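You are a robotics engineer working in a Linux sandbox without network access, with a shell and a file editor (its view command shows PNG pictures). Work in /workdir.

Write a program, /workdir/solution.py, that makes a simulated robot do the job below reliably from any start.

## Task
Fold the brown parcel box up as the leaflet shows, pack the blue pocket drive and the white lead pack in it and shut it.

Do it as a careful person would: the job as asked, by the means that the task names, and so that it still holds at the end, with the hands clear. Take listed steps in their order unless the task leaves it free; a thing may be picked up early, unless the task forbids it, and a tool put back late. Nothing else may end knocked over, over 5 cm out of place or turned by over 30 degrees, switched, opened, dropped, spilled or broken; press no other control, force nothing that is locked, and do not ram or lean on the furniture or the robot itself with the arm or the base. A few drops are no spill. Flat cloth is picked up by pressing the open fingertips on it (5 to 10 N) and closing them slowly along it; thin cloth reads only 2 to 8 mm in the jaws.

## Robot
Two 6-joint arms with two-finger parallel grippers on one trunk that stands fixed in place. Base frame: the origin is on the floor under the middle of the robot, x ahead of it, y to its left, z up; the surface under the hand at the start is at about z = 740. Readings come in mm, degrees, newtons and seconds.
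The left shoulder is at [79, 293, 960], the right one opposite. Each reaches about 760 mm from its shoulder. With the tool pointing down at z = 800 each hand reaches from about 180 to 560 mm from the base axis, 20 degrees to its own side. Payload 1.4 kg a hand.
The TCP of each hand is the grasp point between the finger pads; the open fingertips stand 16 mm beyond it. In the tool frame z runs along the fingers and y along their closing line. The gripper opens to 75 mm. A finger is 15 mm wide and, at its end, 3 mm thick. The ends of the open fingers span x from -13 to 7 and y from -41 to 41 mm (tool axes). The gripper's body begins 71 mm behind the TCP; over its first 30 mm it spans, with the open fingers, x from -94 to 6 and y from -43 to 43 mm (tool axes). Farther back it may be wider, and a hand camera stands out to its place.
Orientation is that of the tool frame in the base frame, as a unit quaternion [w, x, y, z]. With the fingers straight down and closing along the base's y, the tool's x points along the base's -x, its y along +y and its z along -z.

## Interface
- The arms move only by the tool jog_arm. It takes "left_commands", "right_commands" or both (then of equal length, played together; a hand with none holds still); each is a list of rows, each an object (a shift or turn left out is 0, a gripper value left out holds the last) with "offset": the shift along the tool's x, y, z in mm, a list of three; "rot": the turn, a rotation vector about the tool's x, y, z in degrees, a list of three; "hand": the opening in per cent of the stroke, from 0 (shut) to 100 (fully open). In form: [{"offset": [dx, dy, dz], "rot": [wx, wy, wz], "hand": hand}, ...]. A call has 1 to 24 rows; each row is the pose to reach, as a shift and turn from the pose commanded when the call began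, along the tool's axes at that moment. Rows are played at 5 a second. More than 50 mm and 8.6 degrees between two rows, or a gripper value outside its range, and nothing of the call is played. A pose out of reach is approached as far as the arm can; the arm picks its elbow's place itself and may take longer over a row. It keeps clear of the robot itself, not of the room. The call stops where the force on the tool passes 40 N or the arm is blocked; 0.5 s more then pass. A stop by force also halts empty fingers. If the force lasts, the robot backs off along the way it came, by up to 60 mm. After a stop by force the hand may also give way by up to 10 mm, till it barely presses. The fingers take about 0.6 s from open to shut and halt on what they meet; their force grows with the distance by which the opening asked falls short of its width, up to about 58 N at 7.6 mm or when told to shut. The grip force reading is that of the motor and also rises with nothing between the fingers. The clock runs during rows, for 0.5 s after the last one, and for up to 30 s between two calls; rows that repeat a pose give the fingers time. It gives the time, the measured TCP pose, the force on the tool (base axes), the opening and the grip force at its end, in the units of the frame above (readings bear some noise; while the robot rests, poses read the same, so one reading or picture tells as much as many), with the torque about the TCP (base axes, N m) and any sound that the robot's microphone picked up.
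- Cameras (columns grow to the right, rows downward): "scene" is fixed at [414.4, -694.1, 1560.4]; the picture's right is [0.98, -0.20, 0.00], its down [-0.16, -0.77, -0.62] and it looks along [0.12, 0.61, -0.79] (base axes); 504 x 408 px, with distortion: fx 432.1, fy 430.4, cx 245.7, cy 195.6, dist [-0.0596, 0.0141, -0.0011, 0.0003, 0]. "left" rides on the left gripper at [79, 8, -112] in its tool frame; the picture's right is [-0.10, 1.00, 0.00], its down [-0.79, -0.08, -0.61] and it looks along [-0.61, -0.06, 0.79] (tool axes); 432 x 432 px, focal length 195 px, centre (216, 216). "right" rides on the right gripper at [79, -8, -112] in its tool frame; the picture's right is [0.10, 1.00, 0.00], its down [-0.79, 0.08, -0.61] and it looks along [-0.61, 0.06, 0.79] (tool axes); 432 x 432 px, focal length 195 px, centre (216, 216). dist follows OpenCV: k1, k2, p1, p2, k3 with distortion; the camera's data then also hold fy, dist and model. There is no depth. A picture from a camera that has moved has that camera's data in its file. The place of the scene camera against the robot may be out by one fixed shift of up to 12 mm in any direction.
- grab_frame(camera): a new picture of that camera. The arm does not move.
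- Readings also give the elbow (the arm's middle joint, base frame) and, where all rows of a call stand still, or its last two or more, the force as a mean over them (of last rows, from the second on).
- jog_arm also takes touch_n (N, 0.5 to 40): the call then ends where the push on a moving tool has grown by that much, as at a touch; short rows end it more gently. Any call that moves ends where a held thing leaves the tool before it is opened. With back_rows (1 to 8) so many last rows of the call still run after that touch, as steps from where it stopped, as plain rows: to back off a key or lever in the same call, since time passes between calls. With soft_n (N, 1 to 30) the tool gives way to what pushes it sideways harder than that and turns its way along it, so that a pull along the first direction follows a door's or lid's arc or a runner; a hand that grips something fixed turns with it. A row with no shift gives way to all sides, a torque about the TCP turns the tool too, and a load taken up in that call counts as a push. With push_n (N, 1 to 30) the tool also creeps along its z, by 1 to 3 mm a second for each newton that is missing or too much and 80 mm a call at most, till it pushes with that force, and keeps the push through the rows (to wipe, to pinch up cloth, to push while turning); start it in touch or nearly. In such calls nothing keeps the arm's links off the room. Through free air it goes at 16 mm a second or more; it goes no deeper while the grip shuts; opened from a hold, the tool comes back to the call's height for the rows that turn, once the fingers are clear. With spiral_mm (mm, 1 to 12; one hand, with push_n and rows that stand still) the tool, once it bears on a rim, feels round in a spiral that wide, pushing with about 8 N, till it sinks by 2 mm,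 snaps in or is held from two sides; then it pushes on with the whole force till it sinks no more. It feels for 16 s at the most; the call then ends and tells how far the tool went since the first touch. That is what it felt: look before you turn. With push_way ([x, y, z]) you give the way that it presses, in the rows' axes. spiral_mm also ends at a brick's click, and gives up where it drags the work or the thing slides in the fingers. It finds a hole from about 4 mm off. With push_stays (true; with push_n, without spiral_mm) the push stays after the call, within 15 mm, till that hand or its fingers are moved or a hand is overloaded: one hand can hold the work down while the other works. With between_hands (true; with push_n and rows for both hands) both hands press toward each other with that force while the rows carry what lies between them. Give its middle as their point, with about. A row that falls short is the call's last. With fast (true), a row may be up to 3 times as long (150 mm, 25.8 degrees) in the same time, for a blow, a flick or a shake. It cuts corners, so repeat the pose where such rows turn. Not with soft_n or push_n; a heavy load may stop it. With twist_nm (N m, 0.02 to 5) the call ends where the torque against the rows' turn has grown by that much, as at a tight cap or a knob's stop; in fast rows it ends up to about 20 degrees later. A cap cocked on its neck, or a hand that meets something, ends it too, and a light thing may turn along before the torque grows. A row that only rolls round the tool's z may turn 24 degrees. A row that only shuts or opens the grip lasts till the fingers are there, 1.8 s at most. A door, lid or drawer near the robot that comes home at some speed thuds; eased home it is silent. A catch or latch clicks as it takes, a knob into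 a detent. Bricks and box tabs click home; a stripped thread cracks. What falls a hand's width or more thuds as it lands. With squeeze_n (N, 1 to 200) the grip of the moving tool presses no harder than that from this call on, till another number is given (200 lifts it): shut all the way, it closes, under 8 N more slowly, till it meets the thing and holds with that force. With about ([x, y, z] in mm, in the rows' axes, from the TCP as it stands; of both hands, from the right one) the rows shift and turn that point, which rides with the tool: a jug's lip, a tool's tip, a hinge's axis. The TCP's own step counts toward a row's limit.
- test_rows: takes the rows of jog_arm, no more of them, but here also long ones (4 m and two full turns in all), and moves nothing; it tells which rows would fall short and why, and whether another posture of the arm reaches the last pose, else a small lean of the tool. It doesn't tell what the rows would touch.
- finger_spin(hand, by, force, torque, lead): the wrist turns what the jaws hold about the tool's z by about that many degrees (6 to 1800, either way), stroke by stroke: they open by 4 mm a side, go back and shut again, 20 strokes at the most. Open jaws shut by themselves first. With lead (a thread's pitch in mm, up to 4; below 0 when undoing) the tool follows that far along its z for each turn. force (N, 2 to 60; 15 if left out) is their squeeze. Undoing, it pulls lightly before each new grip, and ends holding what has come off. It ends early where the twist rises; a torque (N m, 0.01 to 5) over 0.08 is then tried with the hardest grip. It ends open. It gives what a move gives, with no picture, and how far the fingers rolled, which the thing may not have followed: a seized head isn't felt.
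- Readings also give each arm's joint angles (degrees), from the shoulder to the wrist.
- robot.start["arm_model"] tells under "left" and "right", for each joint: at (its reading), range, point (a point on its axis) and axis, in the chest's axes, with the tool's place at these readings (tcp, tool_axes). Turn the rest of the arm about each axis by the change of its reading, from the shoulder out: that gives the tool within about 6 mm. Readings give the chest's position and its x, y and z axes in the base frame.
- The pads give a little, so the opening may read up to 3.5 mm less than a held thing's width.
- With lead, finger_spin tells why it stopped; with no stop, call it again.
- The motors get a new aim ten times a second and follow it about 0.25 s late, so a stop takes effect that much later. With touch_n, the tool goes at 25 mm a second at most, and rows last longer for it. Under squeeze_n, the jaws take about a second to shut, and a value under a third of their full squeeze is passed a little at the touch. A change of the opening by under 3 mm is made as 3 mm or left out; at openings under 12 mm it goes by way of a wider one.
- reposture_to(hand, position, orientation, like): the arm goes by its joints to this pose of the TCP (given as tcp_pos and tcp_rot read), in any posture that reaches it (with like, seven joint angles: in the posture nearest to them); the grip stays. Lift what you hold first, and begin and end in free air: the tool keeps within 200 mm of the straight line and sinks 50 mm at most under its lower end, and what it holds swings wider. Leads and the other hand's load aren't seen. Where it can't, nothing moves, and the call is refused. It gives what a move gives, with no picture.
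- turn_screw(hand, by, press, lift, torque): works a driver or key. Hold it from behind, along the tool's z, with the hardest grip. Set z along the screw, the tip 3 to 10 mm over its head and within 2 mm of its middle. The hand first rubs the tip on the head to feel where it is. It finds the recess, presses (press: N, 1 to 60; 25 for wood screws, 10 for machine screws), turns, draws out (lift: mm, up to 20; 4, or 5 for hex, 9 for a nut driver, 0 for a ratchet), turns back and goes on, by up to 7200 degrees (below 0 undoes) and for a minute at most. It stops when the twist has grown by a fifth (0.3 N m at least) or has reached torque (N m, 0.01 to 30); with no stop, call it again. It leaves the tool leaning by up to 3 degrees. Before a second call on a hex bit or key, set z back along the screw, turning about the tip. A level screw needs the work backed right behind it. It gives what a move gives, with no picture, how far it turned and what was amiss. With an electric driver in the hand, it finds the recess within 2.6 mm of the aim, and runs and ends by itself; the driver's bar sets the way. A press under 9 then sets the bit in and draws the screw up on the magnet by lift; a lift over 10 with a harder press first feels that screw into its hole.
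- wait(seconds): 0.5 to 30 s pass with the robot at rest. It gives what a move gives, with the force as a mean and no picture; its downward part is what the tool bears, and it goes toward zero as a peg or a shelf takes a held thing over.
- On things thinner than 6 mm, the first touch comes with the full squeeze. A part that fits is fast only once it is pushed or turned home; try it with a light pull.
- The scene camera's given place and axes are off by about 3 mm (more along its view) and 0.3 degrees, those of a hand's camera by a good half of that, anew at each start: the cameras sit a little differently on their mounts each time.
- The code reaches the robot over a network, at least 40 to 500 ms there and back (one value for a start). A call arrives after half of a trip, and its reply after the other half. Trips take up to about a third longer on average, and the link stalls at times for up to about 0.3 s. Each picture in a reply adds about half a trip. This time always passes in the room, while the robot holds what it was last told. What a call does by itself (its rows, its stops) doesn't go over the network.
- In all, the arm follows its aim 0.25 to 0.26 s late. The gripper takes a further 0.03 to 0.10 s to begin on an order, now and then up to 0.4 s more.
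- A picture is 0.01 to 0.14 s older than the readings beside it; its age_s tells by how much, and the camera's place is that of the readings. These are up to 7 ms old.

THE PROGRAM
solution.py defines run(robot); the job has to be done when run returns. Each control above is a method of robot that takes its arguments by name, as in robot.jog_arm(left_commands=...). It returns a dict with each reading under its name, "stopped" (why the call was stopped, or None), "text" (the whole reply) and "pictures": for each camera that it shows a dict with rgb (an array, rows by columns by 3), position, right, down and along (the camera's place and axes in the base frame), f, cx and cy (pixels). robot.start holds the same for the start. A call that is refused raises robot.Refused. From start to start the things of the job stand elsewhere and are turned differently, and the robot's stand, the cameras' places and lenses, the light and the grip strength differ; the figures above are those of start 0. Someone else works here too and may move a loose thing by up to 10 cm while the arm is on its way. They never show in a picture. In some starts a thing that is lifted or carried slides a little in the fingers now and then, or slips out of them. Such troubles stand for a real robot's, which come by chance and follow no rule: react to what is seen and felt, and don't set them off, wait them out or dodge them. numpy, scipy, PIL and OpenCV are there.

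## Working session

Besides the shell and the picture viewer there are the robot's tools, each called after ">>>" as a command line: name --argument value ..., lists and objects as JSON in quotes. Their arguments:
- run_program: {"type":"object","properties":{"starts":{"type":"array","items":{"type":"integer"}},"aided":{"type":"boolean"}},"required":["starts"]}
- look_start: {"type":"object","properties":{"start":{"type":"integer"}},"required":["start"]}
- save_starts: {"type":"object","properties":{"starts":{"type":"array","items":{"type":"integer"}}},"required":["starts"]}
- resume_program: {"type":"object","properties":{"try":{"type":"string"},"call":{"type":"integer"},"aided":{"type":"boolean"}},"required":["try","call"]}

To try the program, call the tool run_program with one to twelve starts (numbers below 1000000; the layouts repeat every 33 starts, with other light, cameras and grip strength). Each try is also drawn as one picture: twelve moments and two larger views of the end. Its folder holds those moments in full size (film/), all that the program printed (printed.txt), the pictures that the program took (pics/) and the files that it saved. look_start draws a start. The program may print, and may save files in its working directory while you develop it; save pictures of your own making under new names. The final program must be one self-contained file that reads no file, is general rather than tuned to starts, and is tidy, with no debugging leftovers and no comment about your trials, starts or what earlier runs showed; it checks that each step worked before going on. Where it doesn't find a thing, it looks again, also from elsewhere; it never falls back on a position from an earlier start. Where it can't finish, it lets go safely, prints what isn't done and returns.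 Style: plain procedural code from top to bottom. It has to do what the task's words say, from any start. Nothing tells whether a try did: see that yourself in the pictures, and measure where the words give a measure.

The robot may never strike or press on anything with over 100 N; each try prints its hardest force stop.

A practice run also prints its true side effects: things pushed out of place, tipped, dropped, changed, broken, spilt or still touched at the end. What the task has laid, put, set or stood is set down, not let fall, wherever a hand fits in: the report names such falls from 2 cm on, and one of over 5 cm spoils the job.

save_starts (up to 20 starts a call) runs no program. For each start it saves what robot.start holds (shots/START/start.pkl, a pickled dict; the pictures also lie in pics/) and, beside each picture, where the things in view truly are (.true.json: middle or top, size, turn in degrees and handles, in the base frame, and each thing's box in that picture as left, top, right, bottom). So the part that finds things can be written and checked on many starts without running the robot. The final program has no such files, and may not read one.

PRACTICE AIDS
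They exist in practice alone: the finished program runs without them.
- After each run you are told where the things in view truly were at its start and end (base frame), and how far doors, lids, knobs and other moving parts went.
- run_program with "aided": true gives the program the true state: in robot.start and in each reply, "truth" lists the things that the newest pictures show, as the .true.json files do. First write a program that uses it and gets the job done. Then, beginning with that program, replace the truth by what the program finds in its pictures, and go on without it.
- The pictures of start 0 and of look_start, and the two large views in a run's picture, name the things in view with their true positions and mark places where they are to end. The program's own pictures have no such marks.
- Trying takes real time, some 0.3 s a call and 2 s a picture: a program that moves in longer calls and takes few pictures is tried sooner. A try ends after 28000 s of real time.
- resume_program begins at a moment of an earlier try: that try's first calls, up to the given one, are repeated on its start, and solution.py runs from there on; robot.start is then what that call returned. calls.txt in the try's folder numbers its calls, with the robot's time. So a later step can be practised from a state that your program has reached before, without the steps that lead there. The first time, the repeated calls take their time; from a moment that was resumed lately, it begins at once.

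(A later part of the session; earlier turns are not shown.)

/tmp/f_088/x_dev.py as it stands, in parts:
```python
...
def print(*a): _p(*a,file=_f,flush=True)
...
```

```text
truly, at the end (base frame, mm): brown parcel box back wall middle [379.0, -169.0, 766.0], turned to 87.6 degrees (shut 90.0, open 0.0); brown parcel box lid middle [386.0, -94.0, 790.0], turned to 92.9 degrees (shut 90.0, open 0.0); brown parcel box right lid wing middle [308.0, -83.0, 771.0], turned to 90.6 degrees (shut 90.0, open 0.0); brown parcel box right side middle [303.0, -79.0, 766.0], turned to 89.5 degrees (shut 90.0, open 0.0); brown parcel box left side middle [471.0, -95.0, 766.0], turned to 89.5 degrees (shut 90.0, open 0.0); brown parcel box wall top middle [395.0, -8.0, 791.0], turned to 87.7 degrees (shut 90.0, open 0.0); brown parcel box front wall middle [395.0, -5.0, 766.0], turned to 89.4 degrees (shut 90.0, open 0.0); brown parcel box inner wall middle [394.0, -12.0, 767.0], turned to 91.5 degrees (shut 90.0, open 0.0); brown parcel box lid flap middle [394.0, -17.0, 769.0], turned to 86.8 degrees (shut 90.0, open 0.0)
truly, parts that move: brown parcel box left lid wing turns from 90 (shut) to 0 (open) degrees: 0 at the start, 0 to 134.4 on the way, 91 at the end; brown parcel box lid flap turns from 90 (shut) to 0 (open) degrees: 0 at the start, 0 to 138.1 on the way, 86.8 at the end; brown parcel box lid turns from 90 (shut) to 0 (open) degrees: -0 at the start, -0.2 to 92.9 on the way, 92.9 at the end; brown parcel box left back ear turns from 90 (shut) to 0 (open) degrees: 0 at the start, -2.6 to 172 on the way, 90.4 at the end; brown parcel box right lid wing turns from 90 (shut) to 0 (open) degrees: 0 at the start, 0 to 137.1 on the way, 90.6 at the end; brown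 parcel box back wall turns from 90 (shut) to 0 (open) degrees: -0 at the start, -0.4 to 90.6 on the way, 87.6 at the end; brown parcel box right front ear turns from 90 (shut) to 0 (open) degrees: -0 at the start, -1.1 to 172 on the way, 89.6 at the end; brown parcel box right back ear turns from 90 (shut) to 0 (open) degrees: 0 at the start, -1.5 to 172 on the way, 90.4 at the end
The box is folded, packed and shut.

start 148: the program ran to its end; ended at 1599 s after 696 calls; force stops 1, the hardest at 40 N; side effects: none; picture: runs/088_start148/film.png
truly, at the start (base frame, mm): brown parcel box middle [525.0, -115.0, 741.0], turned 171.0 degrees; blue pocket drive middle [685.0, 164.0, 748.0], turned -99.0 degrees; brown parcel box inside top [524.0, -116.0, 743.0], turned 171.0 degrees; white lead pack middle [571.0, 231.0, 750.0], turned 82.0 degrees; brown parcel box lid flap middle [477.0, -415.0, 741.0], turned to 0.0 degrees (shut 90.0, open 0.0); brown parcel box right lid wing middle [394.0, -307.0, 741.0], turned to 0.0 degrees (shut 90.0, open 0.0); brown parcel box lid middle [492.0, -319.0, 741.0], turned to 0.0 degrees (shut 90.0, open 0.0); brown parcel box left lid wing middle [589.0, -338.0, 741.0], turned to 0.0 degrees (shut 90.0, open 0.0); brown parcel box right back ear middle [401.0, -202.0, 741.0], turned to 0.0 degrees (shut 90.0, open 0.0); brown parcel box back wall middle [508.0, -220.0, 741.0], turned to -0.0 degrees (shut 90.0, open 0.0)
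truly, at the end (base frame, mm): brown parcel box wall top middle [449.0, 63.0, 791.0], turned to 88.1 degrees (shut 90.0, open 0.0); brown parcel box front wall middle [449.0, 67.0, 766.0], turned to 89.4 degrees (shut 90.0, open 0.0); brown parcel box lid flap middle [450.0, 55.0, 770.0], turned to 86.8 degrees (shut 90.0, open 0.0); brown parcel box back wall middle [464.0, -97.0, 766.0], turned to 87.5 degrees (shut 90.0, open 0.0)
truly, parts that move: brown parcel box lid flap turns from 90 (shut) to 0 (open) degrees: 0 at the start, 0 to 136.5 on the way, 86.8 at the end; brown parcel box right lid wing turns from 90 (shut) to 0 (open) degrees: 0 at the start, 0 to 134.6 on the way, 90 at the end; brown parcel box lid turns from 90 (shut) to 0 (open) degrees: 0 at the start, -0.2 to 92.9 on the way, 92.9 at the end; brown parcel box left lid wing turns from 90 (shut) to 0 (open) degrees: 0 at the start, 0 to 135.2 on the way, 91.1 at the end; brown parcel box right back ear turns from 90 (shut) to 0 (open) degrees: 0 at the start, -1.2 to 171.9 on the way, 89.6 at the end; brown parcel box back wall turns from 90 (shut) to 0 (open) degrees: -0 at the start, -0.3 to 90.5 on the way, 87.5 at the end; brown parcel box right front ear turns from 90 (shut) to 0 (open) degrees: -0 at the start, -1.2 to 172 on the way, 89.6 at the end; brown parcel box left back ear turns from 90 (shut) to 0 (open) degrees: 0 at the start, -1.1 to 172 on the way, 89.5 at the end
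Folding the wing+: stopped in row 16 (right hand): the force on the tool passed its limit at 40 N (the readings are from after the stop); the commanded pose is now the measured one.
The box is folded, packed and shut.

start 149: the program ran to its end; ended at 1165 s after 499 calls; force stops 0; side effects: none; picture: runs/088_start149/film.png
truly, at the start (base frame, mm): brown parcel box middle [504.0, -128.0, 741.0], turned -156.0 degrees; blue pocket drive middle [554.0, 176.0, 748.0], turned 101.0 degrees; brown parcel box inside top [505.0, -129.0, 743.0], turned -156.0 degrees; white lead pack middle [464.0, 203.0, 750.0], turned -100.0 degrees; brown parcel box right front ear middle [361.0, -74.0, 741.0], turned to -0.0 degrees (shut 90.0, open 0.0); brown parcel box right side middle [405.0, -172.0, 741.0], turned to 0.0 degrees (shut 90.0, open 0.0); brown parcel box right back ear middle [448.0, -268.0, 741.0], turned to 0.0 degrees (shut 90.0, open 0.0); brown parcel box front wall middle [461.0, -30.0, 741.0], turned to -0.0 degrees (shut 90.0, open 0.0); brown parcel box wall top middle [449.0, -5.0, 741.0], turned to -0.0 degrees (shut 90.0, open 0.0); brown parcel box inner wall middle [438.0, 20.0, 741.0], turned to 0.0 degrees (shut 90.0, open 0.0); brown parcel box back wall middle [547.0, -225.0, 741.0], turned to -0.0 degrees (shut 90.0, open 0.0); brown parcel box right lid wing middle [500.0, -360.0, 741.0], turned to 0.0 degrees (shut 90.0, open 0.0); brown parcel box left front ear middle [559.0, 15.0, 741.0], turned to -0.0 degrees (shut 90.0, open 0.0); brown parcel box left side middle [603.0, -83.0, 741.0], turned to 0.0 degrees (shut 90.0, open 0.0); brown parcel box lid middle [588.0, -317.0, 741.0], turned to 0.0 degrees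 (shut 90.0, open 0.0); brown parcel box left back ear middle [646.0, -180.0, 741.0], turned to 0.0 degrees (shut 90.0, open 0.0)
truly, at the end (base frame, mm): brown parcel box back wall middle [373.0, -171.0, 766.0], turned to 87.5 degrees (shut 90.0, open 0.0); brown parcel box lid middle [375.0, -96.0, 791.0], turned to 91.9 degrees (shut 90.0, open 0.0); brown parcel box right lid wing middle [296.0, -90.0, 772.0], turned to 90.8 degrees (shut 90.0, open 0.0); brown parcel box right side middle [291.0, -86.0, 766.0], turned to 89.3 degrees (shut 90.0, open 0.0); brown parcel box left side middle [460.0, -92.0, 766.0], turned to 89.3 degrees (shut 90.0, open 0.0); brown parcel box wall top middle [378.0, -10.0, 791.0], turned to 87.8 degrees (shut 90.0, open 0.0); brown parcel box front wall middle [378.0, -7.0, 766.0], turned to 89.4 degrees (shut 90.0, open 0.0); brown parcel box lid flap middle [378.0, -19.0, 772.0], turned to 87.7 degrees (shut 90.0, open 0.0)
truly, parts that move: brown parcel box right front ear turns from 90 (shut) to 0 (open) degrees: -0 at the start, -1.4 to 169.5 on the way, 89.6 at the end; brown parcel box right side turns from 90 (shut) to 0 (open) degrees: 0 at the start, 0 to 135.2 on the way, 89.3 at the end; brown parcel box right back ear turns from 90 (shut) to 0 (open) degrees: 0 at the start, -1.4 to 172 on the way, 90.5 at the end; brown parcel box front wall turns from 90 (shut) to 0 (open) degrees: -0 at the start, -0 to 92.8 on the way, 89.4 at the end; brown parcel box wall top turns from 90 (shut) to 0 (open) degrees: -0 at the start, -0.1 to 92.6 on the way, 87.8 at the end; brown parcel box inner wall turns from 90 (shut) to 0 (open) degrees: 0 at the start, -0.1 to 111.2 on the way, 91.3 at the end; brown parcel box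 back wall turns from 90 (shut) to 0 (open) degrees: -0 at the start, -0.3 to 90.6 on the way, 87.5 at the end; brown parcel box right lid wing turns from 90 (shut) to 0 (open) degrees: 0 at the start, 0 to 136.5 on the way, 90.8 at the end
The box is folded, packed and shut.

start 150: the program ran to its end; ended at 1172 s after 502 calls; force stops 0; side effects: none; picture: runs/088_start150/film.png
truly, at the start (base frame, mm): brown parcel box middle [501.0, -174.0, 741.0], turned 179.0 degrees; blue pocket drive middle [547.0, 110.0, 748.0], turned -161.0 degrees; brown parcel box inside top [501.0, -176.0, 743.0], turned 179.0 degrees; white lead pack middle [339.0, 83.0, 750.0], turned -26.0 degrees; brown parcel box right side middle [393.0, -172.0, 741.0], turned to 0.0 degrees (shut 90.0, open 0.0); brown parcel box right back ear middle [391.0, -278.0, 741.0], turned to 0.0 degrees (shut 90.0, open 0.0); brown parcel box right front ear middle [395.0, -65.0, 741.0], turned to -0.0 degrees (shut 90.0, open 0.0); brown parcel box back wall middle [500.0, -280.0, 741.0], turned to -0.0 degrees (shut 90.0, open 0.0); brown parcel box right lid wing middle [399.0, -383.0, 741.0], turned to 0.0 degrees (shut 90.0, open 0.0); brown parcel box front wall middle [503.0, -68.0, 741.0], turned to -0.0 degrees (shut 90.0, open 0.0); brown parcel box wall top middle [504.0, -40.0, 741.0], turned to -0.0 degrees (shut 90.0, open 0.0); brown parcel box lid middle [498.0, -381.0, 741.0], turned to 0.0 degrees (shut 90.0, open 0.0); brown parcel box inner wall middle [504.0, -12.0, 741.0], turned to 0.0 degrees (shut 90.0, open 0.0); brown parcel box left side middle [610.0, -176.0, 741.0], turned to 0.0 degrees (shut 90.0, open 0.0); brown parcel box left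 back ear middle [608.0, -282.0, 741.0], turned to 0.0 degrees (shut 90.0, open 0.0); brown parcel box left front ear middle [612.0, -69.0, 741.0], turned to -0.0 degrees (shut 90.0, open 0.0)
truly, at the end (base frame, mm): brown parcel box back wall middle [385.0, -172.0, 766.0], turned to 87.5 degrees (shut 90.0, open 0.0); brown parcel box lid middle [387.0, -96.0, 791.0], turned to 91.9 degrees (shut 90.0, open 0.0); brown parcel box right lid wing middle [308.0, -91.0, 772.0], turned to 91.0 degrees (shut 90.0, open 0.0); brown parcel box right side middle [303.0, -87.0, 766.0], turned to 89.4 degrees (shut 90.0, open 0.0); brown parcel box left side middle [471.0, -91.0, 766.0], turned to 89.4 degrees (shut 90.0, open 0.0); brown parcel box wall top middle [388.0, -11.0, 791.0], turned to 87.9 degrees (shut 90.0, open 0.0); brown parcel box front wall middle [388.0, -7.0, 766.0], turned to 89.4 degrees (shut 90.0, open 0.0); brown parcel box inner wall middle [388.0, -14.0, 767.0], turned to 91.2 degrees (shut 90.0, open 0.0); brown parcel box lid flap middle [388.0, -19.0, 772.0], turned to 87.7 degrees (shut 90.0, open 0.0)
truly, parts that move: brown parcel box right side turns from 90 (shut) to 0 (open) degrees: 0 at the start, 0 to 137.3 on the way, 89.4 at the end; brown parcel box right back ear turns from 90 (shut) to 0 (open) degrees: 0 at the start, -2.1 to 172 on the way, 90.8 at the end; brown parcel box right front ear turns from 90 (shut) to 0 (open) degrees: -0 at the start, -2.1 to 171.4 on the way, 89.6 at the end; brown parcel box back wall turns from 90 (shut) to 0 (open) degrees: -0 at the start, -0.3 to 90.6 on the way, 87.5 at the end; brown parcel box right lid wing turns from 90 (shut) to 0 (open) degrees: 0 at the start, 0 to 133.4 on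 the way, 91 at the end; brown parcel box front wall turns from 90 (shut) to 0 (open) degrees: -0 at the start, -0 to 93.6 on the way, 89.4 at the end; brown parcel box wall top turns from 90 (shut) to 0 (open) degrees: -0 at the start, -0.1 to 93.2 on the way, 87.9 at the end; brown parcel box lid turns from 90 (shut) to 0 (open) degrees: 0 at the start, -0.2 to 91.9 on the way, 91.9 at the end
The box is folded, packed and shut.

start 151: the program ran to its end; ended at 1089 s after 487 calls; force stops 0; side effects: none; picture: runs/088_start151/film.png
truly, at the start (base frame, mm): brown parcel box middle [395.0, 33.0, 741.0], turned 153.0 degrees; blue pocket drive middle [544.0, 285.0, 748.0], turned -98.0 degrees; brown parcel box inside top [395.0, 31.0, 743.0], turned 153.0 degrees; white lead pack middle [310.0, 284.0, 750.0], turned 73.0 degrees; brown parcel box lid flap middle [258.0, -238.0, 741.0], turned to 0.0 degrees (shut 90.0, open 0.0); brown parcel box right front ear middle [347.0, 178.0, 741.0], turned to -0.0 degrees (shut 90.0, open 0.0); brown parcel box left lid wing middle [388.0, -199.0, 741.0], turned to 0.0 degrees (shut 90.0, open 0.0); brown parcel box right side middle [298.0, 82.0, 741.0], turned to 0.0 degrees (shut 90.0, open 0.0); brown parcel box inner wall middle [468.0, 177.0, 741.0], turned to 0.0 degrees (shut 90.0, open 0.0); brown parcel box wall top middle [456.0, 153.0, 741.0], turned to 0.0 degrees (shut 90.0, open 0.0); brown parcel box front wall middle [443.0, 128.0, 741.0], turned to -0.0 degrees (shut 90.0, open 0.0); brown parcel box lid middle [301.0, -152.0, 741.0], turned to -0.0 degrees (shut 90.0, open 0.0); brown parcel box right lid wing middle [212.0, -110.0, 741.0], turned to 0.0 degrees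 (shut 90.0, open 0.0); brown parcel box right back ear middle [251.0, -12.0, 741.0], turned to 0.0 degrees (shut 90.0, open 0.0); brown parcel box left back ear middle [444.0, -110.0, 741.0], turned to 0.0 degrees (shut 90.0, open 0.0); brown parcel box left front ear middle [541.0, 80.0, 742.0], turned to 0.0 degrees (shut 90.0, open 0.0)
truly, at the end (base frame, mm): brown parcel box back wall middle [381.0, -174.0, 766.0], turned to 87.7 degrees (shut 90.0, open 0.0); brown parcel box lid middle [384.0, -98.0, 790.0], turned to 92.6 degrees (shut 90.0, open 0.0); brown parcel box right lid wing middle [305.0, -91.0, 771.0], turned to 89.1 degrees (shut 90.0, open 0.0); brown parcel box right side middle [300.0, -87.0, 766.0], turned to 89.3 degrees (shut 90.0, open 0.0); brown parcel box left side middle [469.0, -95.0, 766.0], turned to 89.3 degrees (shut 90.0, open 0.0); brown parcel box wall top middle [388.0, -13.0, 791.0], turned to 87.1 degrees (shut 90.0, open 0.0); brown parcel box front wall middle [388.0, -10.0, 766.0], turned to 89.4 degrees (shut 90.0, open 0.0); brown parcel box inner wall middle [388.0, -17.0, 767.0], turned to 92.1 degrees (shut 90.0, open 0.0)
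truly, parts that move: brown parcel box lid flap turns from 90 (shut) to 0 (open) degrees: 0 at the start, 0 to 114.1 on the way, 87.1 at the end; brown parcel box right front ear turns from 90 (shut) to 0 (open) degrees: -0 at the start, -0.9 to 171.3 on the way, 89.6 at the end; brown parcel box left lid wing turns from 90 (shut) to 0 (open) degrees: 0 at the start, 0 to 126.5 on the way, 89.3 at the end; brown parcel box right side turns from 90 (shut) to 0 (open) degrees: 0 at the start, 0 to 125.9 on the way, 89.3 at the end; brown parcel box inner wall turns from 90 (shut) to 0 (open) degrees: 0 at the start, 0 to 111.2 on the way, 92.1 at the end; brown parcel box wall top turns from 90 (shut) to 0 (open) degrees: 0 at the start, -0.1 to 92.8 on the way, 87.1 at the end; brown parcel box front wall turns from 90 (shut) to 0 (open) degrees: -0 at the start, -0 to 93 on the way, 89.4 at the end; brown parcel box lid turns from 90 (shut) to 0 (open) degrees: -0 at the start, -0.3 to 92.6 on the way, 92.6 at the end
The box is folded, packed and shut.

start 152: the program ran to its end; ended at 1577 s after 613 calls; force stops 3, the hardest at 50 N; side effects: none; picture: runs/088_start152/film.png
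truly, at the start (base frame, mm): brown parcel box middle [347.0, -20.0, 741.0], turned -170.0 degrees; blue pocket drive middle [370.0, 213.0, 748.0], turned 14.0 degrees; brown parcel box inside top [347.0, -22.0, 743.0], turned -170.0 degrees; white lead pack middle [261.0, 299.0, 750.0], turned 100.0 degrees; brown parcel box right side middle [240.0, -39.0, 741.0], turned to 0.0 degrees (shut 90.0, open 0.0); brown parcel box right back ear middle [259.0, -143.0, 741.0], turned to 0.0 degrees (shut 90.0, open 0.0); brown parcel box right front ear middle [221.0, 67.0, 741.0], turned to -0.0 degrees (shut 90.0, open 0.0); brown parcel box back wall middle [366.0, -125.0, 741.0], turned to -0.0 degrees (shut 90.0, open 0.0); brown parcel box front wall middle [328.0, 85.0, 741.0], turned to -0.0 degrees (shut 90.0, open 0.0); brown parcel box inner wall middle [319.0, 139.0, 741.0], turned to 0.0 degrees (shut 90.0, open 0.0); brown parcel box wall top middle [323.0, 112.0, 741.0], turned to -0.0 degrees (shut 90.0, open 0.0); brown parcel box left side middle [454.0, -1.0, 741.0], turned to 0.0 degrees (shut 90.0, open 0.0); brown parcel box right lid wing middle [287.0, -244.0, 741.0], turned to 0.0 degrees (shut 90.0, open 0.0); brown parcel box left back ear middle [472.0, -105.0, 741.0], turned to 0.0 degrees (shut 90.0, open 0.0); brown parcel box lid middle [384.0, -224.0, 741.0], turned to 0.0 degrees (shut 90.0, open 0.0); brown parcel box left front ear middle [435.0, 105.0, 741.0], turned to -0.0 degrees (shut 90.0, open 0.0)
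truly, at the end (base frame, mm): brown parcel box wall top middle [366.0, 80.0, 791.0], turned to 84.9 degrees (shut 90.0, open 0.0); brown parcel box front wall middle [366.0, 83.0, 766.0], turned to 89.4 degrees (shut 90.0, open 0.0); brown parcel box inner wall middle [367.0, 76.0, 767.0], turned to 94.2 degrees (shut 90.0, open 0.0); brown parcel box lid flap middle [367.0, 72.0, 770.0], turned to 87.1 degrees (shut 90.0, open 0.0); brown parcel box back wall middle [384.0, -80.0, 766.0], turned to 87.7 degrees (shut 90.0, open 0.0); brown parcel box lid middle [376.0, -5.0, 790.0], turned to 92.6 degrees (shut 90.0, open 0.0); ring binder middle [731.0, 375.0, 899.0], turned -90.0 degrees; brown parcel box right side middle [291.0, -8.0, 766.0], turned to 90.0 degrees (shut 90.0, open 0.0); brown parcel box right lid wing middle [297.0, -11.0, 771.0], turned to 90.7 degrees (shut 90.0, open 0.0); ring binder middle [728.0, 460.0, 899.0], turned -90.0 degrees; brown parcel box left side middle [459.0, 11.0, 766.0], turned to 89.3 degrees (shut 90.0, open 0.0); leaflet middle [615.0, -140.0, 873.0], turned -94.0 degrees
truly, parts that move: brown parcel box right side turns from 90 (shut) to 0 (open) degrees: 0 at the start, 0 to 132.8 on the way, 90 at the end; brown parcel box right back ear turns from 90 (shut) to 0 (open) degrees: 0 at the start, -0.5 to 172 on the way, 92 at the end; brown parcel box right front ear turns from 90 (shut) to 0 (open) degrees: -0 at the start, -0.5 to 170 on the way, 89.6 at the end; brown parcel box back wall turns from 90 (shut) to 0 (open) degrees: -0 at the start, -0.5 to 90.6 on the way, 87.7 at the end; brown parcel box front wall turns from 90 (shut) to 0 (open) degrees: -0 at the start, -0 to 94.9 on the way, 89.4 at the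 end; brown parcel box inner wall turns from 90 (shut) to 0 (open) degrees: 0 at the start, 0 to 120.7 on the way, 94.2 at the end; brown parcel box wall top turns from 90 (shut) to 0 (open) degrees: -0 at the start, -0.1 to 85.6 on the way, 84.9 at the end; brown parcel box left side turns from 90 (shut) to 0 (open) degrees: 0 at the start, 0 to 137.3 on the way, 89.3 at the end
Folding the side-: stopped in row 12 (left hand): the force on the tool passed its limit at 40 N (the readings are from after the stop); the commanded pose is now the measured one.
Folding the side-: stopped in row 11 (left hand): the force on the tool passed its limit at 40 N (the readings are from after the stop); the commanded pose is now the measured one.
Locking the front wall: stopped in row 14 (left hand): the force on the tool passed its limit at 50 N (the readings are from after the stop); the commanded pose is now the measured one.
The box is folded, packed and shut.

start 153: the program ran to its end; ended at 1204 s after 519 calls; force stops 2, the hardest at 45 N; side effects: bench ring binder was pushed out of place; picture: runs/088_start153/film.png
truly, at the start (base frame, mm): brown parcel box middle [362.0, -195.0, 741.0], turned -169.0 degrees; blue pocket drive middle [573.0, 36.0, 748.0], turned -12.0 degrees; brown parcel box inside top [363.0, -197.0, 743.0], turned -169.0 degrees; white lead pack middle [435.0, 114.0, 750.0], turned 129.0 degrees; brown parcel box right side middle [256.0, -216.0, 741.0], turned to 0.0 degrees (shut 90.0, open 0.0); brown parcel box right back ear middle [276.0, -320.0, 741.0], turned to 0.0 degrees (shut 90.0, open 0.0); brown parcel box back wall middle [383.0, -300.0, 741.0], turned to -0.0 degrees (shut 90.0, open 0.0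); brown parcel box right front ear middle [235.0, -111.0, 741.0], turned to -0.0 degrees (shut 90.0, open 0.0); brown parcel box front wall middle [342.0, -91.0, 741.0], turned to -0.0 degrees (shut 90.0, open 0.0); brown parcel box left side middle [469.0, -174.0, 741.0], turned to 0.0 degrees (shut 90.0, open 0.0); brown parcel box right lid wing middle [306.0, -421.0, 741.0], turned to 0.0 degrees (shut 90.0, open 0.0); brown parcel box lid middle [402.0, -399.0, 741.0], turned to 0.0 degrees (shut 90.0, open 0.0); brown parcel box left back ear middle [489.0, -278.0, 741.0], turned to 0.0 degrees (shut 90.0, open 0.0); brown parcel box wall top middle [336.0, -64.0, 741.0], turned to -0.0 degrees (shut 90.0, open 0.0); brown parcel box inner wall middle [331.0, -37.0, 741.0], turned to 0.0 degrees (shut 90.0, open 0.0); brown parcel box left front ear middle [448.0, -69.0, 741.0], turned to -0.0 degrees (shut 90.0, open 0.0)
truly, at the end (base frame, mm): brown parcel box back wall middle [388.0, -161.0, 766.0], turned to 87.5 degrees (shut 90.0, open 0.0); brown parcel box lid middle [389.0, -85.0, 788.0], turned to 94.2 degrees (shut 90.0, open 0.0); brown parcel box right lid wing middle [309.0, -82.0, 769.0], turned to 89.6 degrees (shut 90.0, open 0.0); brown parcel box right side middle [305.0, -77.0, 766.0], turned to 89.7 degrees (shut 90.0, open 0.0); brown parcel box wall top middle [390.0, 0.0, 791.0], turned to 88.8 degrees (shut 90.0, open 0.0); leaflet middle [672.0, -264.0, 873.0], turned -96.0 degrees; brown parcel box front wall middle [390.0, 4.0, 766.0], turned to 89.4 degrees (shut 90.0, open 0.0); ring binder middle [731.0, 300.0, 899.0], turned -74.0 degrees; brown parcel box left side middle [473.0, -79.0, 766.0], turned to 89.5 degrees (shut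 90.0, open 0.0); brown parcel box lid flap middle [390.0, -8.0, 766.0], turned to 85.5 degrees (shut 90.0, open 0.0)
truly, parts that move: brown parcel box right side turns from 90 (shut) to 0 (open) degrees: 0 at the start, 0 to 135.2 on the way, 89.7 at the end; brown parcel box right back ear turns from 90 (shut) to 0 (open) degrees: 0 at the start, -1.3 to 172 on the way, 89.5 at the end; brown parcel box back wall turns from 90 (shut) to 0 (open) degrees: -0 at the start, -0.8 to 90.6 on the way, 87.5 at the end; brown parcel box right front ear turns from 90 (shut) to 0 (open) degrees: -0 at the start, -1.3 to 171.2 on the way, 89.6 at the end; brown parcel box front wall turns from 90 (shut) to 0 (open) degrees: -0 at the start, -0 to 94.5 on the way, 89.4 at the end; brown parcel box left side turns from 90 (shut) to 0 (open) degrees: 0 at the start, 0 to 130 on the way, 89.5 at the end; brown parcel box right lid wing turns from 90 (shut) to 0 (open) degrees: 0 at the start, 0 to 133.6 on the way, 89.6 at the end; brown parcel box lid turns from 90 (shut) to 0 (open) degrees: 0 at the start, -0.5 to 94.2 on the way, 94.2 at the end
Setting the pocket drive aside: stopped in row 11 (left hand): the arm was blocked (forearm on something outside); the commanded pose is now the measured one.
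Locking the front wall: stopped in row 15 (left hand): the force on the tool passed its limit at 42 N (the readings are from after the stop); the commanded pose is now the measured one.
The box is folded, packed and shut.

start 154: the program ran to its end; ended at 1384 s after 632 calls; force stops 2, the hardest at 40 N; side effects: none; picture: runs/088_start154/film.png
truly, at the start (base frame, mm): brown parcel box middle [479.0, -118.0, 741.0], turned -150.0 degrees; blue pocket drive middle [664.0, 227.0, 748.0], turned -12.0 degrees; brown parcel box inside top [479.0, -120.0, 743.0], turned -150.0 degrees; white lead pack middle [643.0, 78.0, 750.0], turned -112.0 degrees; brown parcel box right lid wing middle [498.0, -350.0, 741.0], turned to 0.0 degrees (shut 90.0, open 0.0); brown parcel box right back ear middle [437.0, -264.0, 741.0], turned to 0.0 degrees (shut 90.0, open 0.0); brown parcel box lid flap middle [630.0, -381.0, 741.0], turned to 0.0 degrees (shut 90.0, open 0.0); brown parcel box lid middle [582.0, -298.0, 741.0], turned to 0.0 degrees (shut 90.0, open 0.0); brown parcel box right side middle [384.0, -172.0, 741.0], turned to 0.0 degrees (shut 90.0, open 0.0); brown parcel box back wall middle [531.0, -210.0, 741.0], turned to -0.0 degrees (shut 90.0, open 0.0)
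truly, at the end (base frame, mm): brown parcel box back wall middle [436.0, -138.0, 766.0], turned to 87.5 degrees (shut 90.0, open 0.0); brown parcel box wall top middle [437.0, 24.0, 791.0], turned to 87.5 degrees (shut 90.0, open 0.0); brown parcel box front wall middle [437.0, 27.0, 766.0], turned to 89.4 degrees (shut 90.0, open 0.0); brown parcel box inner wall middle [437.0, 20.0, 767.0], turned to 91.7 degrees (shut 90.0, open 0.0); brown parcel box lid flap middle [437.0, 15.0, 772.0], turned to 87.6 degrees (shut 90.0, open 0.0); brown parcel box right lid wing middle [357.0, -58.0, 772.0], turned to 90.4 degrees (shut 90.0, open 0.0); brown parcel box right side middle [352.0, -54.0, 766.0], turned to 90.1 degrees (shut 90.0, open 0.0); brown parcel box lid middle [436.0, -62.0, 791.0], turned to 92.0 degrees (shut 90.0, open 0.0)
truly, parts that move: brown parcel box right lid wing turns from 90 (shut) to 0 (open) degrees: 0 at the start, 0 to 135.3 on the way, 90.4 at the end; brown parcel box right back ear turns from 90 (shut) to 0 (open) degrees: 0 at the start, -1.3 to 171 on the way, 90.9 at the end; brown parcel box lid flap turns from 90 (shut) to 0 (open) degrees: 0 at the start, 0 to 136.7 on the way, 87.6 at the end; brown parcel box lid turns from 90 (shut) to 0 (open) degrees: 0 at the start, -0.3 to 92 on the way, 92 at the end; brown parcel box right side turns from 90 (shut) to 0 (open) degrees: 0 at the start, 0 to 134.9 on the way, 90.1 at the end; brown parcel box back wall turns from 90 (shut) to 0 (open) degrees: -0 at the start, -0.2 to 90.6 on the way, 87.5 at the end; brown parcel box inner wall turns from 90 (shut) to 0 (open) degrees: 0 at the start, 0 to 110.7 on the way, 91.7 at the end; brown parcel box wall top turns from 90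 (shut) to 0 (open) degrees: -0 at the start, -0 to 93.4 on the way, 87.5 at the end
Folding the side-: stopped in row 2 (right hand): the force on the tool passed its limit at 40 N (the readings are from after the stop); the commanded pose is now the measured one.
Folding the side-: stopped in row 16 (right hand): the force on the tool passed its limit at 40 N (the readings are from after the stop); the commanded pose is now the measured one.
Locking the front wall: the inner wall did not go down.
The box is folded, packed and shut.

start 155: the program ran to its end; ended at 1168 s after 548 calls; force stops 3, the hardest at 45 N; side effects: none; picture: runs/088_start155/film.png
truly, at the start (base frame, mm): brown parcel box middle [448.0, -139.0, 741.0], turned 173.0 degrees; blue pocket drive middle [579.0, 123.0, 748.0], turned -97.0 degrees; brown parcel box inside top [448.0, -141.0, 743.0], turned 173.0 degrees; white lead pack middle [355.0, 197.0, 750.0], turned 89.0 degrees; brown parcel box right side middle [340.0, -125.0, 741.0], turned to 0.0 degrees (shut 90.0, open 0.0); brown parcel box right back ear middle [327.0, -230.0, 741.0], turned to 0.0 degrees (shut 90.0, open 0.0); brown parcel box right front ear middle [354.0, -19.0, 741.0], turned to -0.0 degrees (shut 90.0, open 0.0); brown parcel box back wall middle [434.0, -245.0, 741.0], turned to -0.0 degrees (shut 90.0, open 0.0); brown parcel box right lid wing middle [323.0, -335.0, 741.0], turned to 0.0 degrees (shut 90.0, open 0.0); brown parcel box inner wall middle [469.0, 21.0, 741.0], turned to 0.0 degrees (shut 90.0, open 0.0); brown parcel box front wall middle [461.0, -34.0, 741.0], turned to -0.0 degrees (shut 90.0, open 0.0); brown parcel box wall top middle [465.0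, -6.0, 741.0], turned to -0.0 degrees (shut 90.0, open 0.0); brown parcel box lid middle [421.0, -345.0, 741.0], turned to 0.0 degrees (shut 90.0, open 0.0); brown parcel box left side middle [556.0, -153.0, 741.0], turned to 0.0 degrees (shut 90.0, open 0.0); brown parcel box left back ear middle [542.0, -258.0, 741.0], turned to 0.0 degrees (shut 90.0, open 0.0); brown parcel box left front ear middle [569.0, -47.0, 741.0], turned to -0.0 degrees (shut 90.0, open 0.0)
truly, at the end (base frame, mm): brown parcel box back wall middle [380.0, -169.0, 766.0], turned to 87.6 degrees (shut 90.0, open 0.0); brown parcel box lid middle [388.0, -94.0, 790.0], turned to 92.9 degrees (shut 90.0, open 0.0); brown parcel box right lid wing middle [309.0, -83.0, 771.0], turned to 90.4 degrees (shut 90.0, open 0.0); brown parcel box right side middle [305.0, -78.0, 766.0], turned to 90.0 degrees (shut 90.0, open 0.0); brown parcel box wall top middle [396.0, -9.0, 791.0], turned to 87.8 degrees (shut 90.0, open 0.0); brown parcel box left side middle [472.0, -95.0, 766.0], turned to 89.5 degrees (shut 90.0, open 0.0); brown parcel box front wall middle [397.0, -5.0, 766.0], turned to 89.4 degrees (shut 90.0, open 0.0); brown parcel box inner wall middle [396.0, -12.0, 767.0], turned to 91.4 degrees (shut 90.0, open 0.0); brown parcel box lid flap middle [396.0, -17.0, 769.0], turned to 86.8 degrees (shut 90.0, open 0.0)
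truly, parts that move: brown parcel box right side turns from 90 (shut) to 0 (open) degrees: 0 at the start, 0 to 132.4 on the way, 90 at the end; brown parcel box right back ear turns from 90 (shut) to 0 (open) degrees: 0 at the start, -1.3 to 171.9 on the way, 90.7 at the end; brown parcel box right front ear turns from 90 (shut) to 0 (open) degrees: -0 at the start, -1.3 to 172 on the way, 89.6 at the end; brown parcel box back wall turns from 90 (shut) to 0 (open) degrees: -0 at the start, -0.5 to 90.6 on the way, 87.6 at the end; brown parcel box right lid wing turns from 90 (shut) to 0 (open) degrees: 0 at the start, 0 to 138.4 on the way, 90.4 at the end; brown parcel box inner wall turns from 90 (shut) to 0 (open) degrees: 0 at the start, 0 to 110.8 on the way, 91.4 at the end; brown parcel box front wall turns from 90 (shut) to 0 (open) degrees: -0 at the start, -0 to 94.5 on the way, 89.4 at the end; brown parcel box wall top turns from 90 (shut) to 0 (open) degrees: -0 at the start, -0 to 93.8 on the way, 87.8 at the end
Folding the side-: stopped in row 12 (right hand): the force on the tool passed its limit at 40 N (the readings are from after the stop); the commanded pose is now the measured one.
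Locking the front wall: stopped in row 16 (left hand): the force on the tool passed its limit at 40 N (the readings are from after the stop); the commanded pose is now the measured one.
The box is folded, packed and shut.
```

```bash
cd /workdir; ls runs/088_start153/film runs/088_start153/pics | head -60; python3 -c "
import cv2,glob,numpy as np
print(cv2.imread('runs/088_start153/film.png').shape)
"; head -110 runs/088_start153/calls.txt | tail -70 | awk '{printf \"%s %s %s; \",$1,$2,$4}' 2>/dev/null
```

```text
runs/088_start153/film:
00_0s.png
01_33s.png
02_74s.png
03_138s.png
04_197s.png
05_276s.png
06_394s.png
07_545s.png
08_714s.png
09_886s.png
10_1044s.png
11_1204s.png

runs/088_start153/pics:
000_left.json
000_left.png
000_right.json
000_right.png
000_scene.json
000_scene.png
001_scene.json
001_scene.png
005_right.json
005_right.png
008_right.json
008_right.png
010_right.json
010_right.png
013_right.json
013_right.png
016_right.json
016_right.png
021_right.json
021_right.png
023_right.json
023_right.png
026_right.json
026_right.png
032_left.json
032_left.png
035_left.json
035_left.png
037_left.json
037_left.png
041_left.json
041_left.png
043_left.json
043_left.png
047_left.json
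047_left.png
050_left.json
050_left.png
053_left.json
053_left.png
057_scene.json
057_scene.png
059_left.json
059_left.png
061_left.json
(1000, 1280, 3)
```

View /workdir/runs/088_start153/film.png

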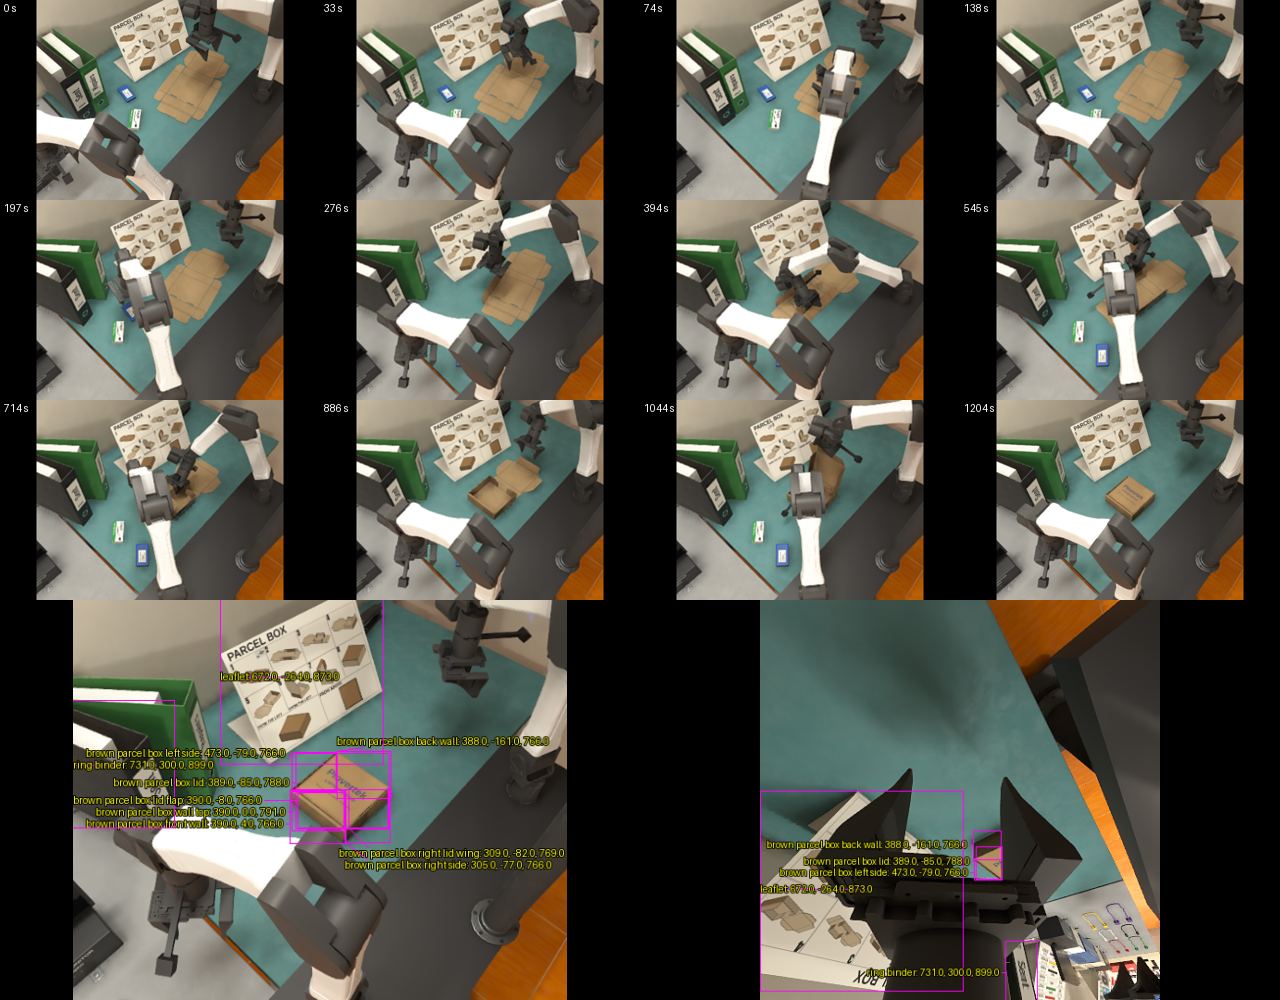

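```bash
cd /workdir && cat f/e_look.py; grep -n "def clearance" -A32 f/*.py | grep -v x_ | cut -d- -f3- 
```

```text
# ---------------------------------------------------------------- looking

def camera_at(hand, read, fit):
    return true_pose(hand, read, fit) @ S['camera'][hand] @ frame(fit[14:17], turn(fit[11:14]))


def shoot(camera):
    view = new_view(call('grab_frame', camera=camera)['pictures'][camera])
    if camera == 'scene':
        return dict(view, pose=S['camera']['scene'])
    read = view['pose'] @ inv(S['camera'][camera])
    return dict(view, hand=camera, read=read, pose=camera_at(camera, read, S['fit'][camera]))


def view_from(hand, point, side, height):
    """Takes a picture with the fingers over the point and the camera on that side, or from as near as the arm gets."""
    toward = unit((arm_base(hand) - point) * (1, 1, 0))
    spot = np.array([*point[:2], TABLE + height])
    options = [touch(spot + shift * toward, tool_axes(unit(side) + swing * toward, lean), jaws=OPEN)
               for shift in (0, 30, 60, 100, 150, 200, -40, -80) for swing in (0, 0.4, 1, 3) for lean in (22, 10, 32)]
    poses = np.array([option['pose'] for option in options])
    margins = np.minimum(reach_margin(hand, poses), clearance(hand, poses) + 3)
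    rise(hand, min(height, free_height()))
    travel(hand, options[np.minimum(margins, 4).argmax()])
    return shoot(hand)


def find_blank():
    """Finds the flat blank with the scene camera, looking again with the arms drawn back where it is not clear."""
    box = S['box']
    for hand in (None,) + HANDS:
        if hand:
            park(hand)
        view = shoot('scene')
        box['place'], match = find_anywhere([view], box)
        if match > 0.4 and fit_outline([view], box, (6, 3, 3))[0] > 0.7:
            return view
    raise Failed('the blank was not found')


def calibration_poses(hand, count):
    """Poses from which the hand's camera sees the blank, as unlike one another in their joint angles as can be."""
    B, options = pose_of(S['box']), []
    for aim, swing, lean, roll, distance in lattice((-110, 0, 110, 210), range(0, 360, 30), (-20, 0, 20, 35),
                                                    (-30, 0, 30), (210, 260)):
        R = turn(Z, swing) @ turn(X, roll) @ tool_axes(X, lean)
        T = frame(at(B, (0, aim, 0)) - R @ (S['camera'][hand][:3, 3] + distance * unit((-0.15, 0, 1))), R)
        if at(T, (0, 0, TIP))[2] > TABLE + 65 and max(T[0, 3] - 20, at(T, WRIST_IN_TOOL)[0]) < min(B[0, 3] + 40, 500):
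            options.append(T)
    options = np.array(options)
    across = (-SIDE[hand] * (spread_over(options, TOOL_CORNERS)[..., 1] + 30)).max(1)
    options = options[(reach_margin(hand, options) > 8) & (options[:, 0, 3] > 260) & (across < 255)]
    q = joints_for(hand, options)[0] * (2, 1, 1, 1, 1.5, 0.6)
    chosen = [np.linalg.norm(q - q.mean(0), axis=1).argmin()]
    while len(chosen) < count:
        chosen.append(np.linalg.norm(q[:, None] - q[chosen], axis=2).min(1).argmax())
    chosen[1:] = sorted(chosen[1:], key=lambda k: q[k, 5])
    return [touch(at(T, (-3, 0, TIP)), T[:3, :3], jaws=OPEN) for T in options[chosen]]


def sight_blank(view, rough):
    """The blank's pose as the camera sees it, with the weights of its six parts; None where it is not seen well."""
    blank = dict(S['box'])
    search_place([view], blank, 80 if rough else 24, 12 if rough else 4)
    match, (V,), slopes = fit_outline([view], blank, (16, 10, 6, 3, 3) if rough else (8, 4, 3), None, 0.01, (5, 15))
    slopes = slopes[:, 3:]
    if match < 0.8 or len(slopes) < 60:
        return None
    spread, axes = np.linalg.eigh(np.linalg.inv(slopes.T @ slopes) * 0.25 + np.diag([0.1**2] * 3 + [0.5**2] * 3))
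    return dict(hand=view['hand'], read=view['read'], V=V, weights=(axes / np.sqrt(spread)).T)


def fit_arms(sightings, rough_place):
    """Fits both arms' errors and the blank's place to all sightings of it; gives how badly each one fits."""
    spread = np.concatenate([ARM_SPREAD, ARM_SPREAD, (8, 8, 0.5)])
    mean = np.concatenate([ARM_MEAN, ARM_MEAN, rough_place])

    def parts(x):
        values = mean + x * spread
        return dict(left=values[:17], right=values[17:34]), values[34:]

    def misfit(x):
        fits, place = parts(x)
        errors = []
        for one in sightings:
            E = inv(camera_at(one['hand'], one['read'], fits[one['hand']])) @ on_table(place) @ inv(one['V'])
            errors.append(one['weights'] @ np.concatenate([turn_vector(E[:3, :3]), E[:3, 3]]))
        return np.concatenate(errors + [x])

    start = (np.concatenate([S['fit']['left'], S['fit']['right'], S['box']['place']]) - mean) / spread
    result = least_squares(misfit, least_squares(misfit, start, max_nfev=3).x, loss='soft_l1', f_scale=2, max_nfev=8)
    S['fit'], S['box']['place'] = parts(result.x)
    return np.linalg.norm(result.fun[:6 * len(sightings)].reshape(-1, 6), axis=1)


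def calibrate():
    """Learns where the hands truly are from pictures of the flat blank, which must lie still meanwhile."""
    box, sightings = S['box'], []
    find_blank()
    rough_place = box['place']
    for hand in HANDS[::-1]:
        park(other(hand))
        for waypoint in calibration_poses(hand, 8):
            travel(hand, waypoint)
            known = sum(one['hand'] == hand for one in sightings)
            view = shoot(hand)
            S['views'].append({key: view[key] for key in ('f', 'cx', 'cy', 'hand', 'read', 'table')})
            sighting = sight_blank(view, known < 3)
            if sighting:
                sightings.append(sighting)
                misfits = fit_arms(sightings, rough_place)
        park(hand)
        if sum(one['hand'] == hand for one in sightings) < 5:
            raise Failed(f'the {hand} camera saw too little of the blank')
    blank, view = dict(box, place=rough_place), shoot('scene')
    match = fit_outline([view], blank, (6, 3))[0]
    if match < 0.6 or np.abs(blank['place'] - rough_place).max() > 4 or misfits.max() > 12:
        raise Failed('the blank was moved')
    S['camera']['scene'] = on_table(box['place']) @ inv(on_table(blank['place'])) @ S['camera']['scene']
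    S['views'].append(dict(view, pose=S['camera']['scene']))
    S['calibrated'] = True


def follow_box(views, creases, reach):
    """Updates the box's place and those creases (name: least and greatest angle) from the views, if they fit."""
    box = dict(S['box'], angles=dict(S['box']['angles']))
    sure = ~np.isin(box['owner'], swung_by(box, [name for name, (low, high) in creases.items() if high - low > 15]))
    rest = dict(box, **{key: box[key][sure] for key in ('owner', 'points', 'normals') if sure.mean() > 0.7})
    search_place(views, rest, reach, reach / 3)
    fit_outline(views, rest, (5,), {name: 8.0 if name in creases else 2.0 for name in box['angles']})
    box['place'] = rest['place']
    for name, (low, high) in creases.items():
        search_crease(views, box, name, low, high)
    match = fit_outline(views, box, (4, 3), {name: 3.0 if name in creases else 1.5 for name in box['angles']})[0]
    if match > 0.78:
        S['box']['place'] = box['place']
        S['box']['angles'].update({name: box['angles'][name] for name in creases})
    return match > 0.78


def view_of_box(hand, y, x=0.0):
    B = pose_of(S['box'])
    return view_from(hand, at(B, (x, y, 0)), B[:3, 1] * (1 if hand == S['back hand'] else -1), free_height())


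def look_at_box(spots, creases=None, aside=0.0):
    """Looks from the spots (hand: y on the box); where the box is not found, from farther off and all around.

    From the middle line a side at 20 degrees looks like one at 50: a view from aside tells them apart."""
    creases = creases or {}
    views = [view_of_box(hand, y, aside) for hand, y in spots.items() if aside]
    views += [view_of_box(hand, y) for hand, y in spots.items()]
    if follow_box(views, creases, 32):
        return
    for hand in HANDS:
        park(hand)
    B = pose_of(S['box'])
    views = [shoot('scene')] + [view_from(hand, B[:3, 3] + 170 * SIDE[hand] * Y, SIDE[hand] * Y, 200) for hand in HANDS]
    search_place(views, S['box'], 130, 45)
    for hand in HANDS:
        park(hand)
    everything = {name: (-5, angle + 20) for name, angle in S['box']['angles'].items() if angle > 5}
    if not follow_box(views[1:] + [view_of_box(hand, y) for hand, y in spots.items()], {**everything, **creases}, 32):
        raise Failed('the box was not made out')


SURVEY = [('left', (420, 330)), ('left', (440, 130)), ('right', (420, -130)), ('right', (420, -400))]


def survey_view(hand, spot):
    return view_from(hand, np.array([*spot, TABLE]), SIDE[hand] * Y, 200)


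def spot_item(item, views):
    """Takes the item's place from the view that shows it best, if one does."""
    place, match = max((find_anywhere([view], item) for view in views), key=lambda found: found[1])
    item['place'] = place if match > 0.55 else None
    return match > 0.55


def find_item(item):
    """Looks for an item, on the table or on the card, from one spot after another."""
    for hand, spot in SURVEY[:2] + [('left', (520, 200)), ('left', (330, 230)), ('left', (420, 0))] + SURVEY[2:]:
        park(other(hand))
        views = [survey_view(hand, spot), shoot('scene')]
        if spot_item(item, [dict(view, table=view['table'] + view['card']) for view in views]):
            return
    raise Failed(f"the {item['name']} was not found")


def chart_table(views):
    """Charts how far each cell is from the table's rim and from what stands on the table."""
    def opened(cells, size):
        return cv2.morphologyEx(cells.astype(np.uint8), cv2.MORPH_OPEN, np.ones((size, size)))

    free = opened(top_view(views, 'table') > 0.7, 5)
    patches = cv2.connectedComponents(free)[1]
    large = (patches > 0) & (np.bincount(patches.ravel())[patches] > 600)
    top = cv2.fillConvexPoly(np.zeros_like(free), cv2.convexHull(cv2.findNonZero(large.astype(np.uint8))), 1)
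    for thing in [S['box']] + S['items']:
        cells = (at(pose_of(thing), thing['points'])[:, :2] - CORNER) / CELL
        for k in range(len(thing['panels'])):
            cv2.fillConvexPoly(free, cv2.convexHull(cells[thing['owner'] == k, ::-1].astype(np.int32)), 1)
    free = opened(cv2.morphologyEx(free, cv2.MORPH_CLOSE, np.ones((9, 9))) & top, 9)
    patches = cv2.connectedComponents(free)[1]
    free = (patches == np.bincount(patches[free > 0]).argmax()).astype(np.uint8)
    in_front, aside = free.cumsum(0) == 0, free.sum(0) <= 25
    for name, inside in (('footing', free), ('room', free | in_front & ~aside), ('air', free | in_front | aside)):
        inward, outward = (cv2.distanceTransform(part, cv2.DIST_L2, 5) for part in (inside, 1 - inside))
        S[name] = (inward - outward) * CELL


def survey():
    """Finds the items and charts the table."""
    for view in S['views']:
        if 'hand' in view:
            view['pose'] = camera_at(view['hand'], view['read'], S['fit'][view['hand']])
    views = []
    for hand, spot in SURVEY:
        park(other(hand))
        views.append(survey_view(hand, spot))
    for item in S['items']:
        if not spot_item(item, views[:2] + S['views'][-1:]):
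            find_item(item)
    chart_table(S['views'] + views)
    S['views'] = []


def charted(name, points):
    cell = np.clip((points[..., :2] - CORNER) / CELL + 0.5, 0, np.array(CELLS) - 1).astype(int)
    return S[name][cell[..., 0], cell[..., 1]]


def clearance(hand, poses):
    """How far the hand and its wrist motor keep from what stands at the back of the table, in steps of 3 mm."""
    wrist = spread_over(poses, WRIST_IN_TOOL[None])
    motor = wrist + 105 * unit((wrist - arm_base(hand)) * (1, 1, 0))
    return (charted('air', np.hstack([spread_over(poses, TOOL_OUTLINE), motor])).min(1) - 32) / 3


def sidestep(hand, T, wanted):
    """The least shift, back or sideways, that gives the hand that clearance."""
    shifts = lattice(range(0, -100, -6), around(90, 6), [0])
    poses = np.tile(T, (len(shifts), 1, 1))
    poses[:, :3, 3] += shifts
    return shifts[(np.linalg.norm(shifts, axis=1) + 12 * np.maximum(wanted - clearance(hand, poses), 0)).argmin()]
f/e_look.py:234:def clearance(hand, poses):
    """How far the hand and its wrist motor keep from what stands at the back of the table, in steps of 3 mm."""
    wrist = spread_over(poses, WRIST_IN_TOOL[None])
    motor = wrist + 105 * unit((wrist - arm_base(hand)) * (1, 1, 0))
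    return (charted('air', np.hstack([spread_over(poses, TOOL_OUTLINE), motor])).min(1) - 32) / 3


def sidestep(hand, T, wanted):
    """The least shift, back or sideways, that gives the hand that clearance."""
    shifts = lattice(range(0, -100, -6), around(90, 6), [0])
    poses = np.tile(T, (len(shifts), 1, 1))
    poses[:, :3, 3] += shifts
    return shifts[(np.linalg.norm(shifts, axis=1) + 12 * np.maximum(wanted - clearance(hand, poses), 0)).argmin()]
```

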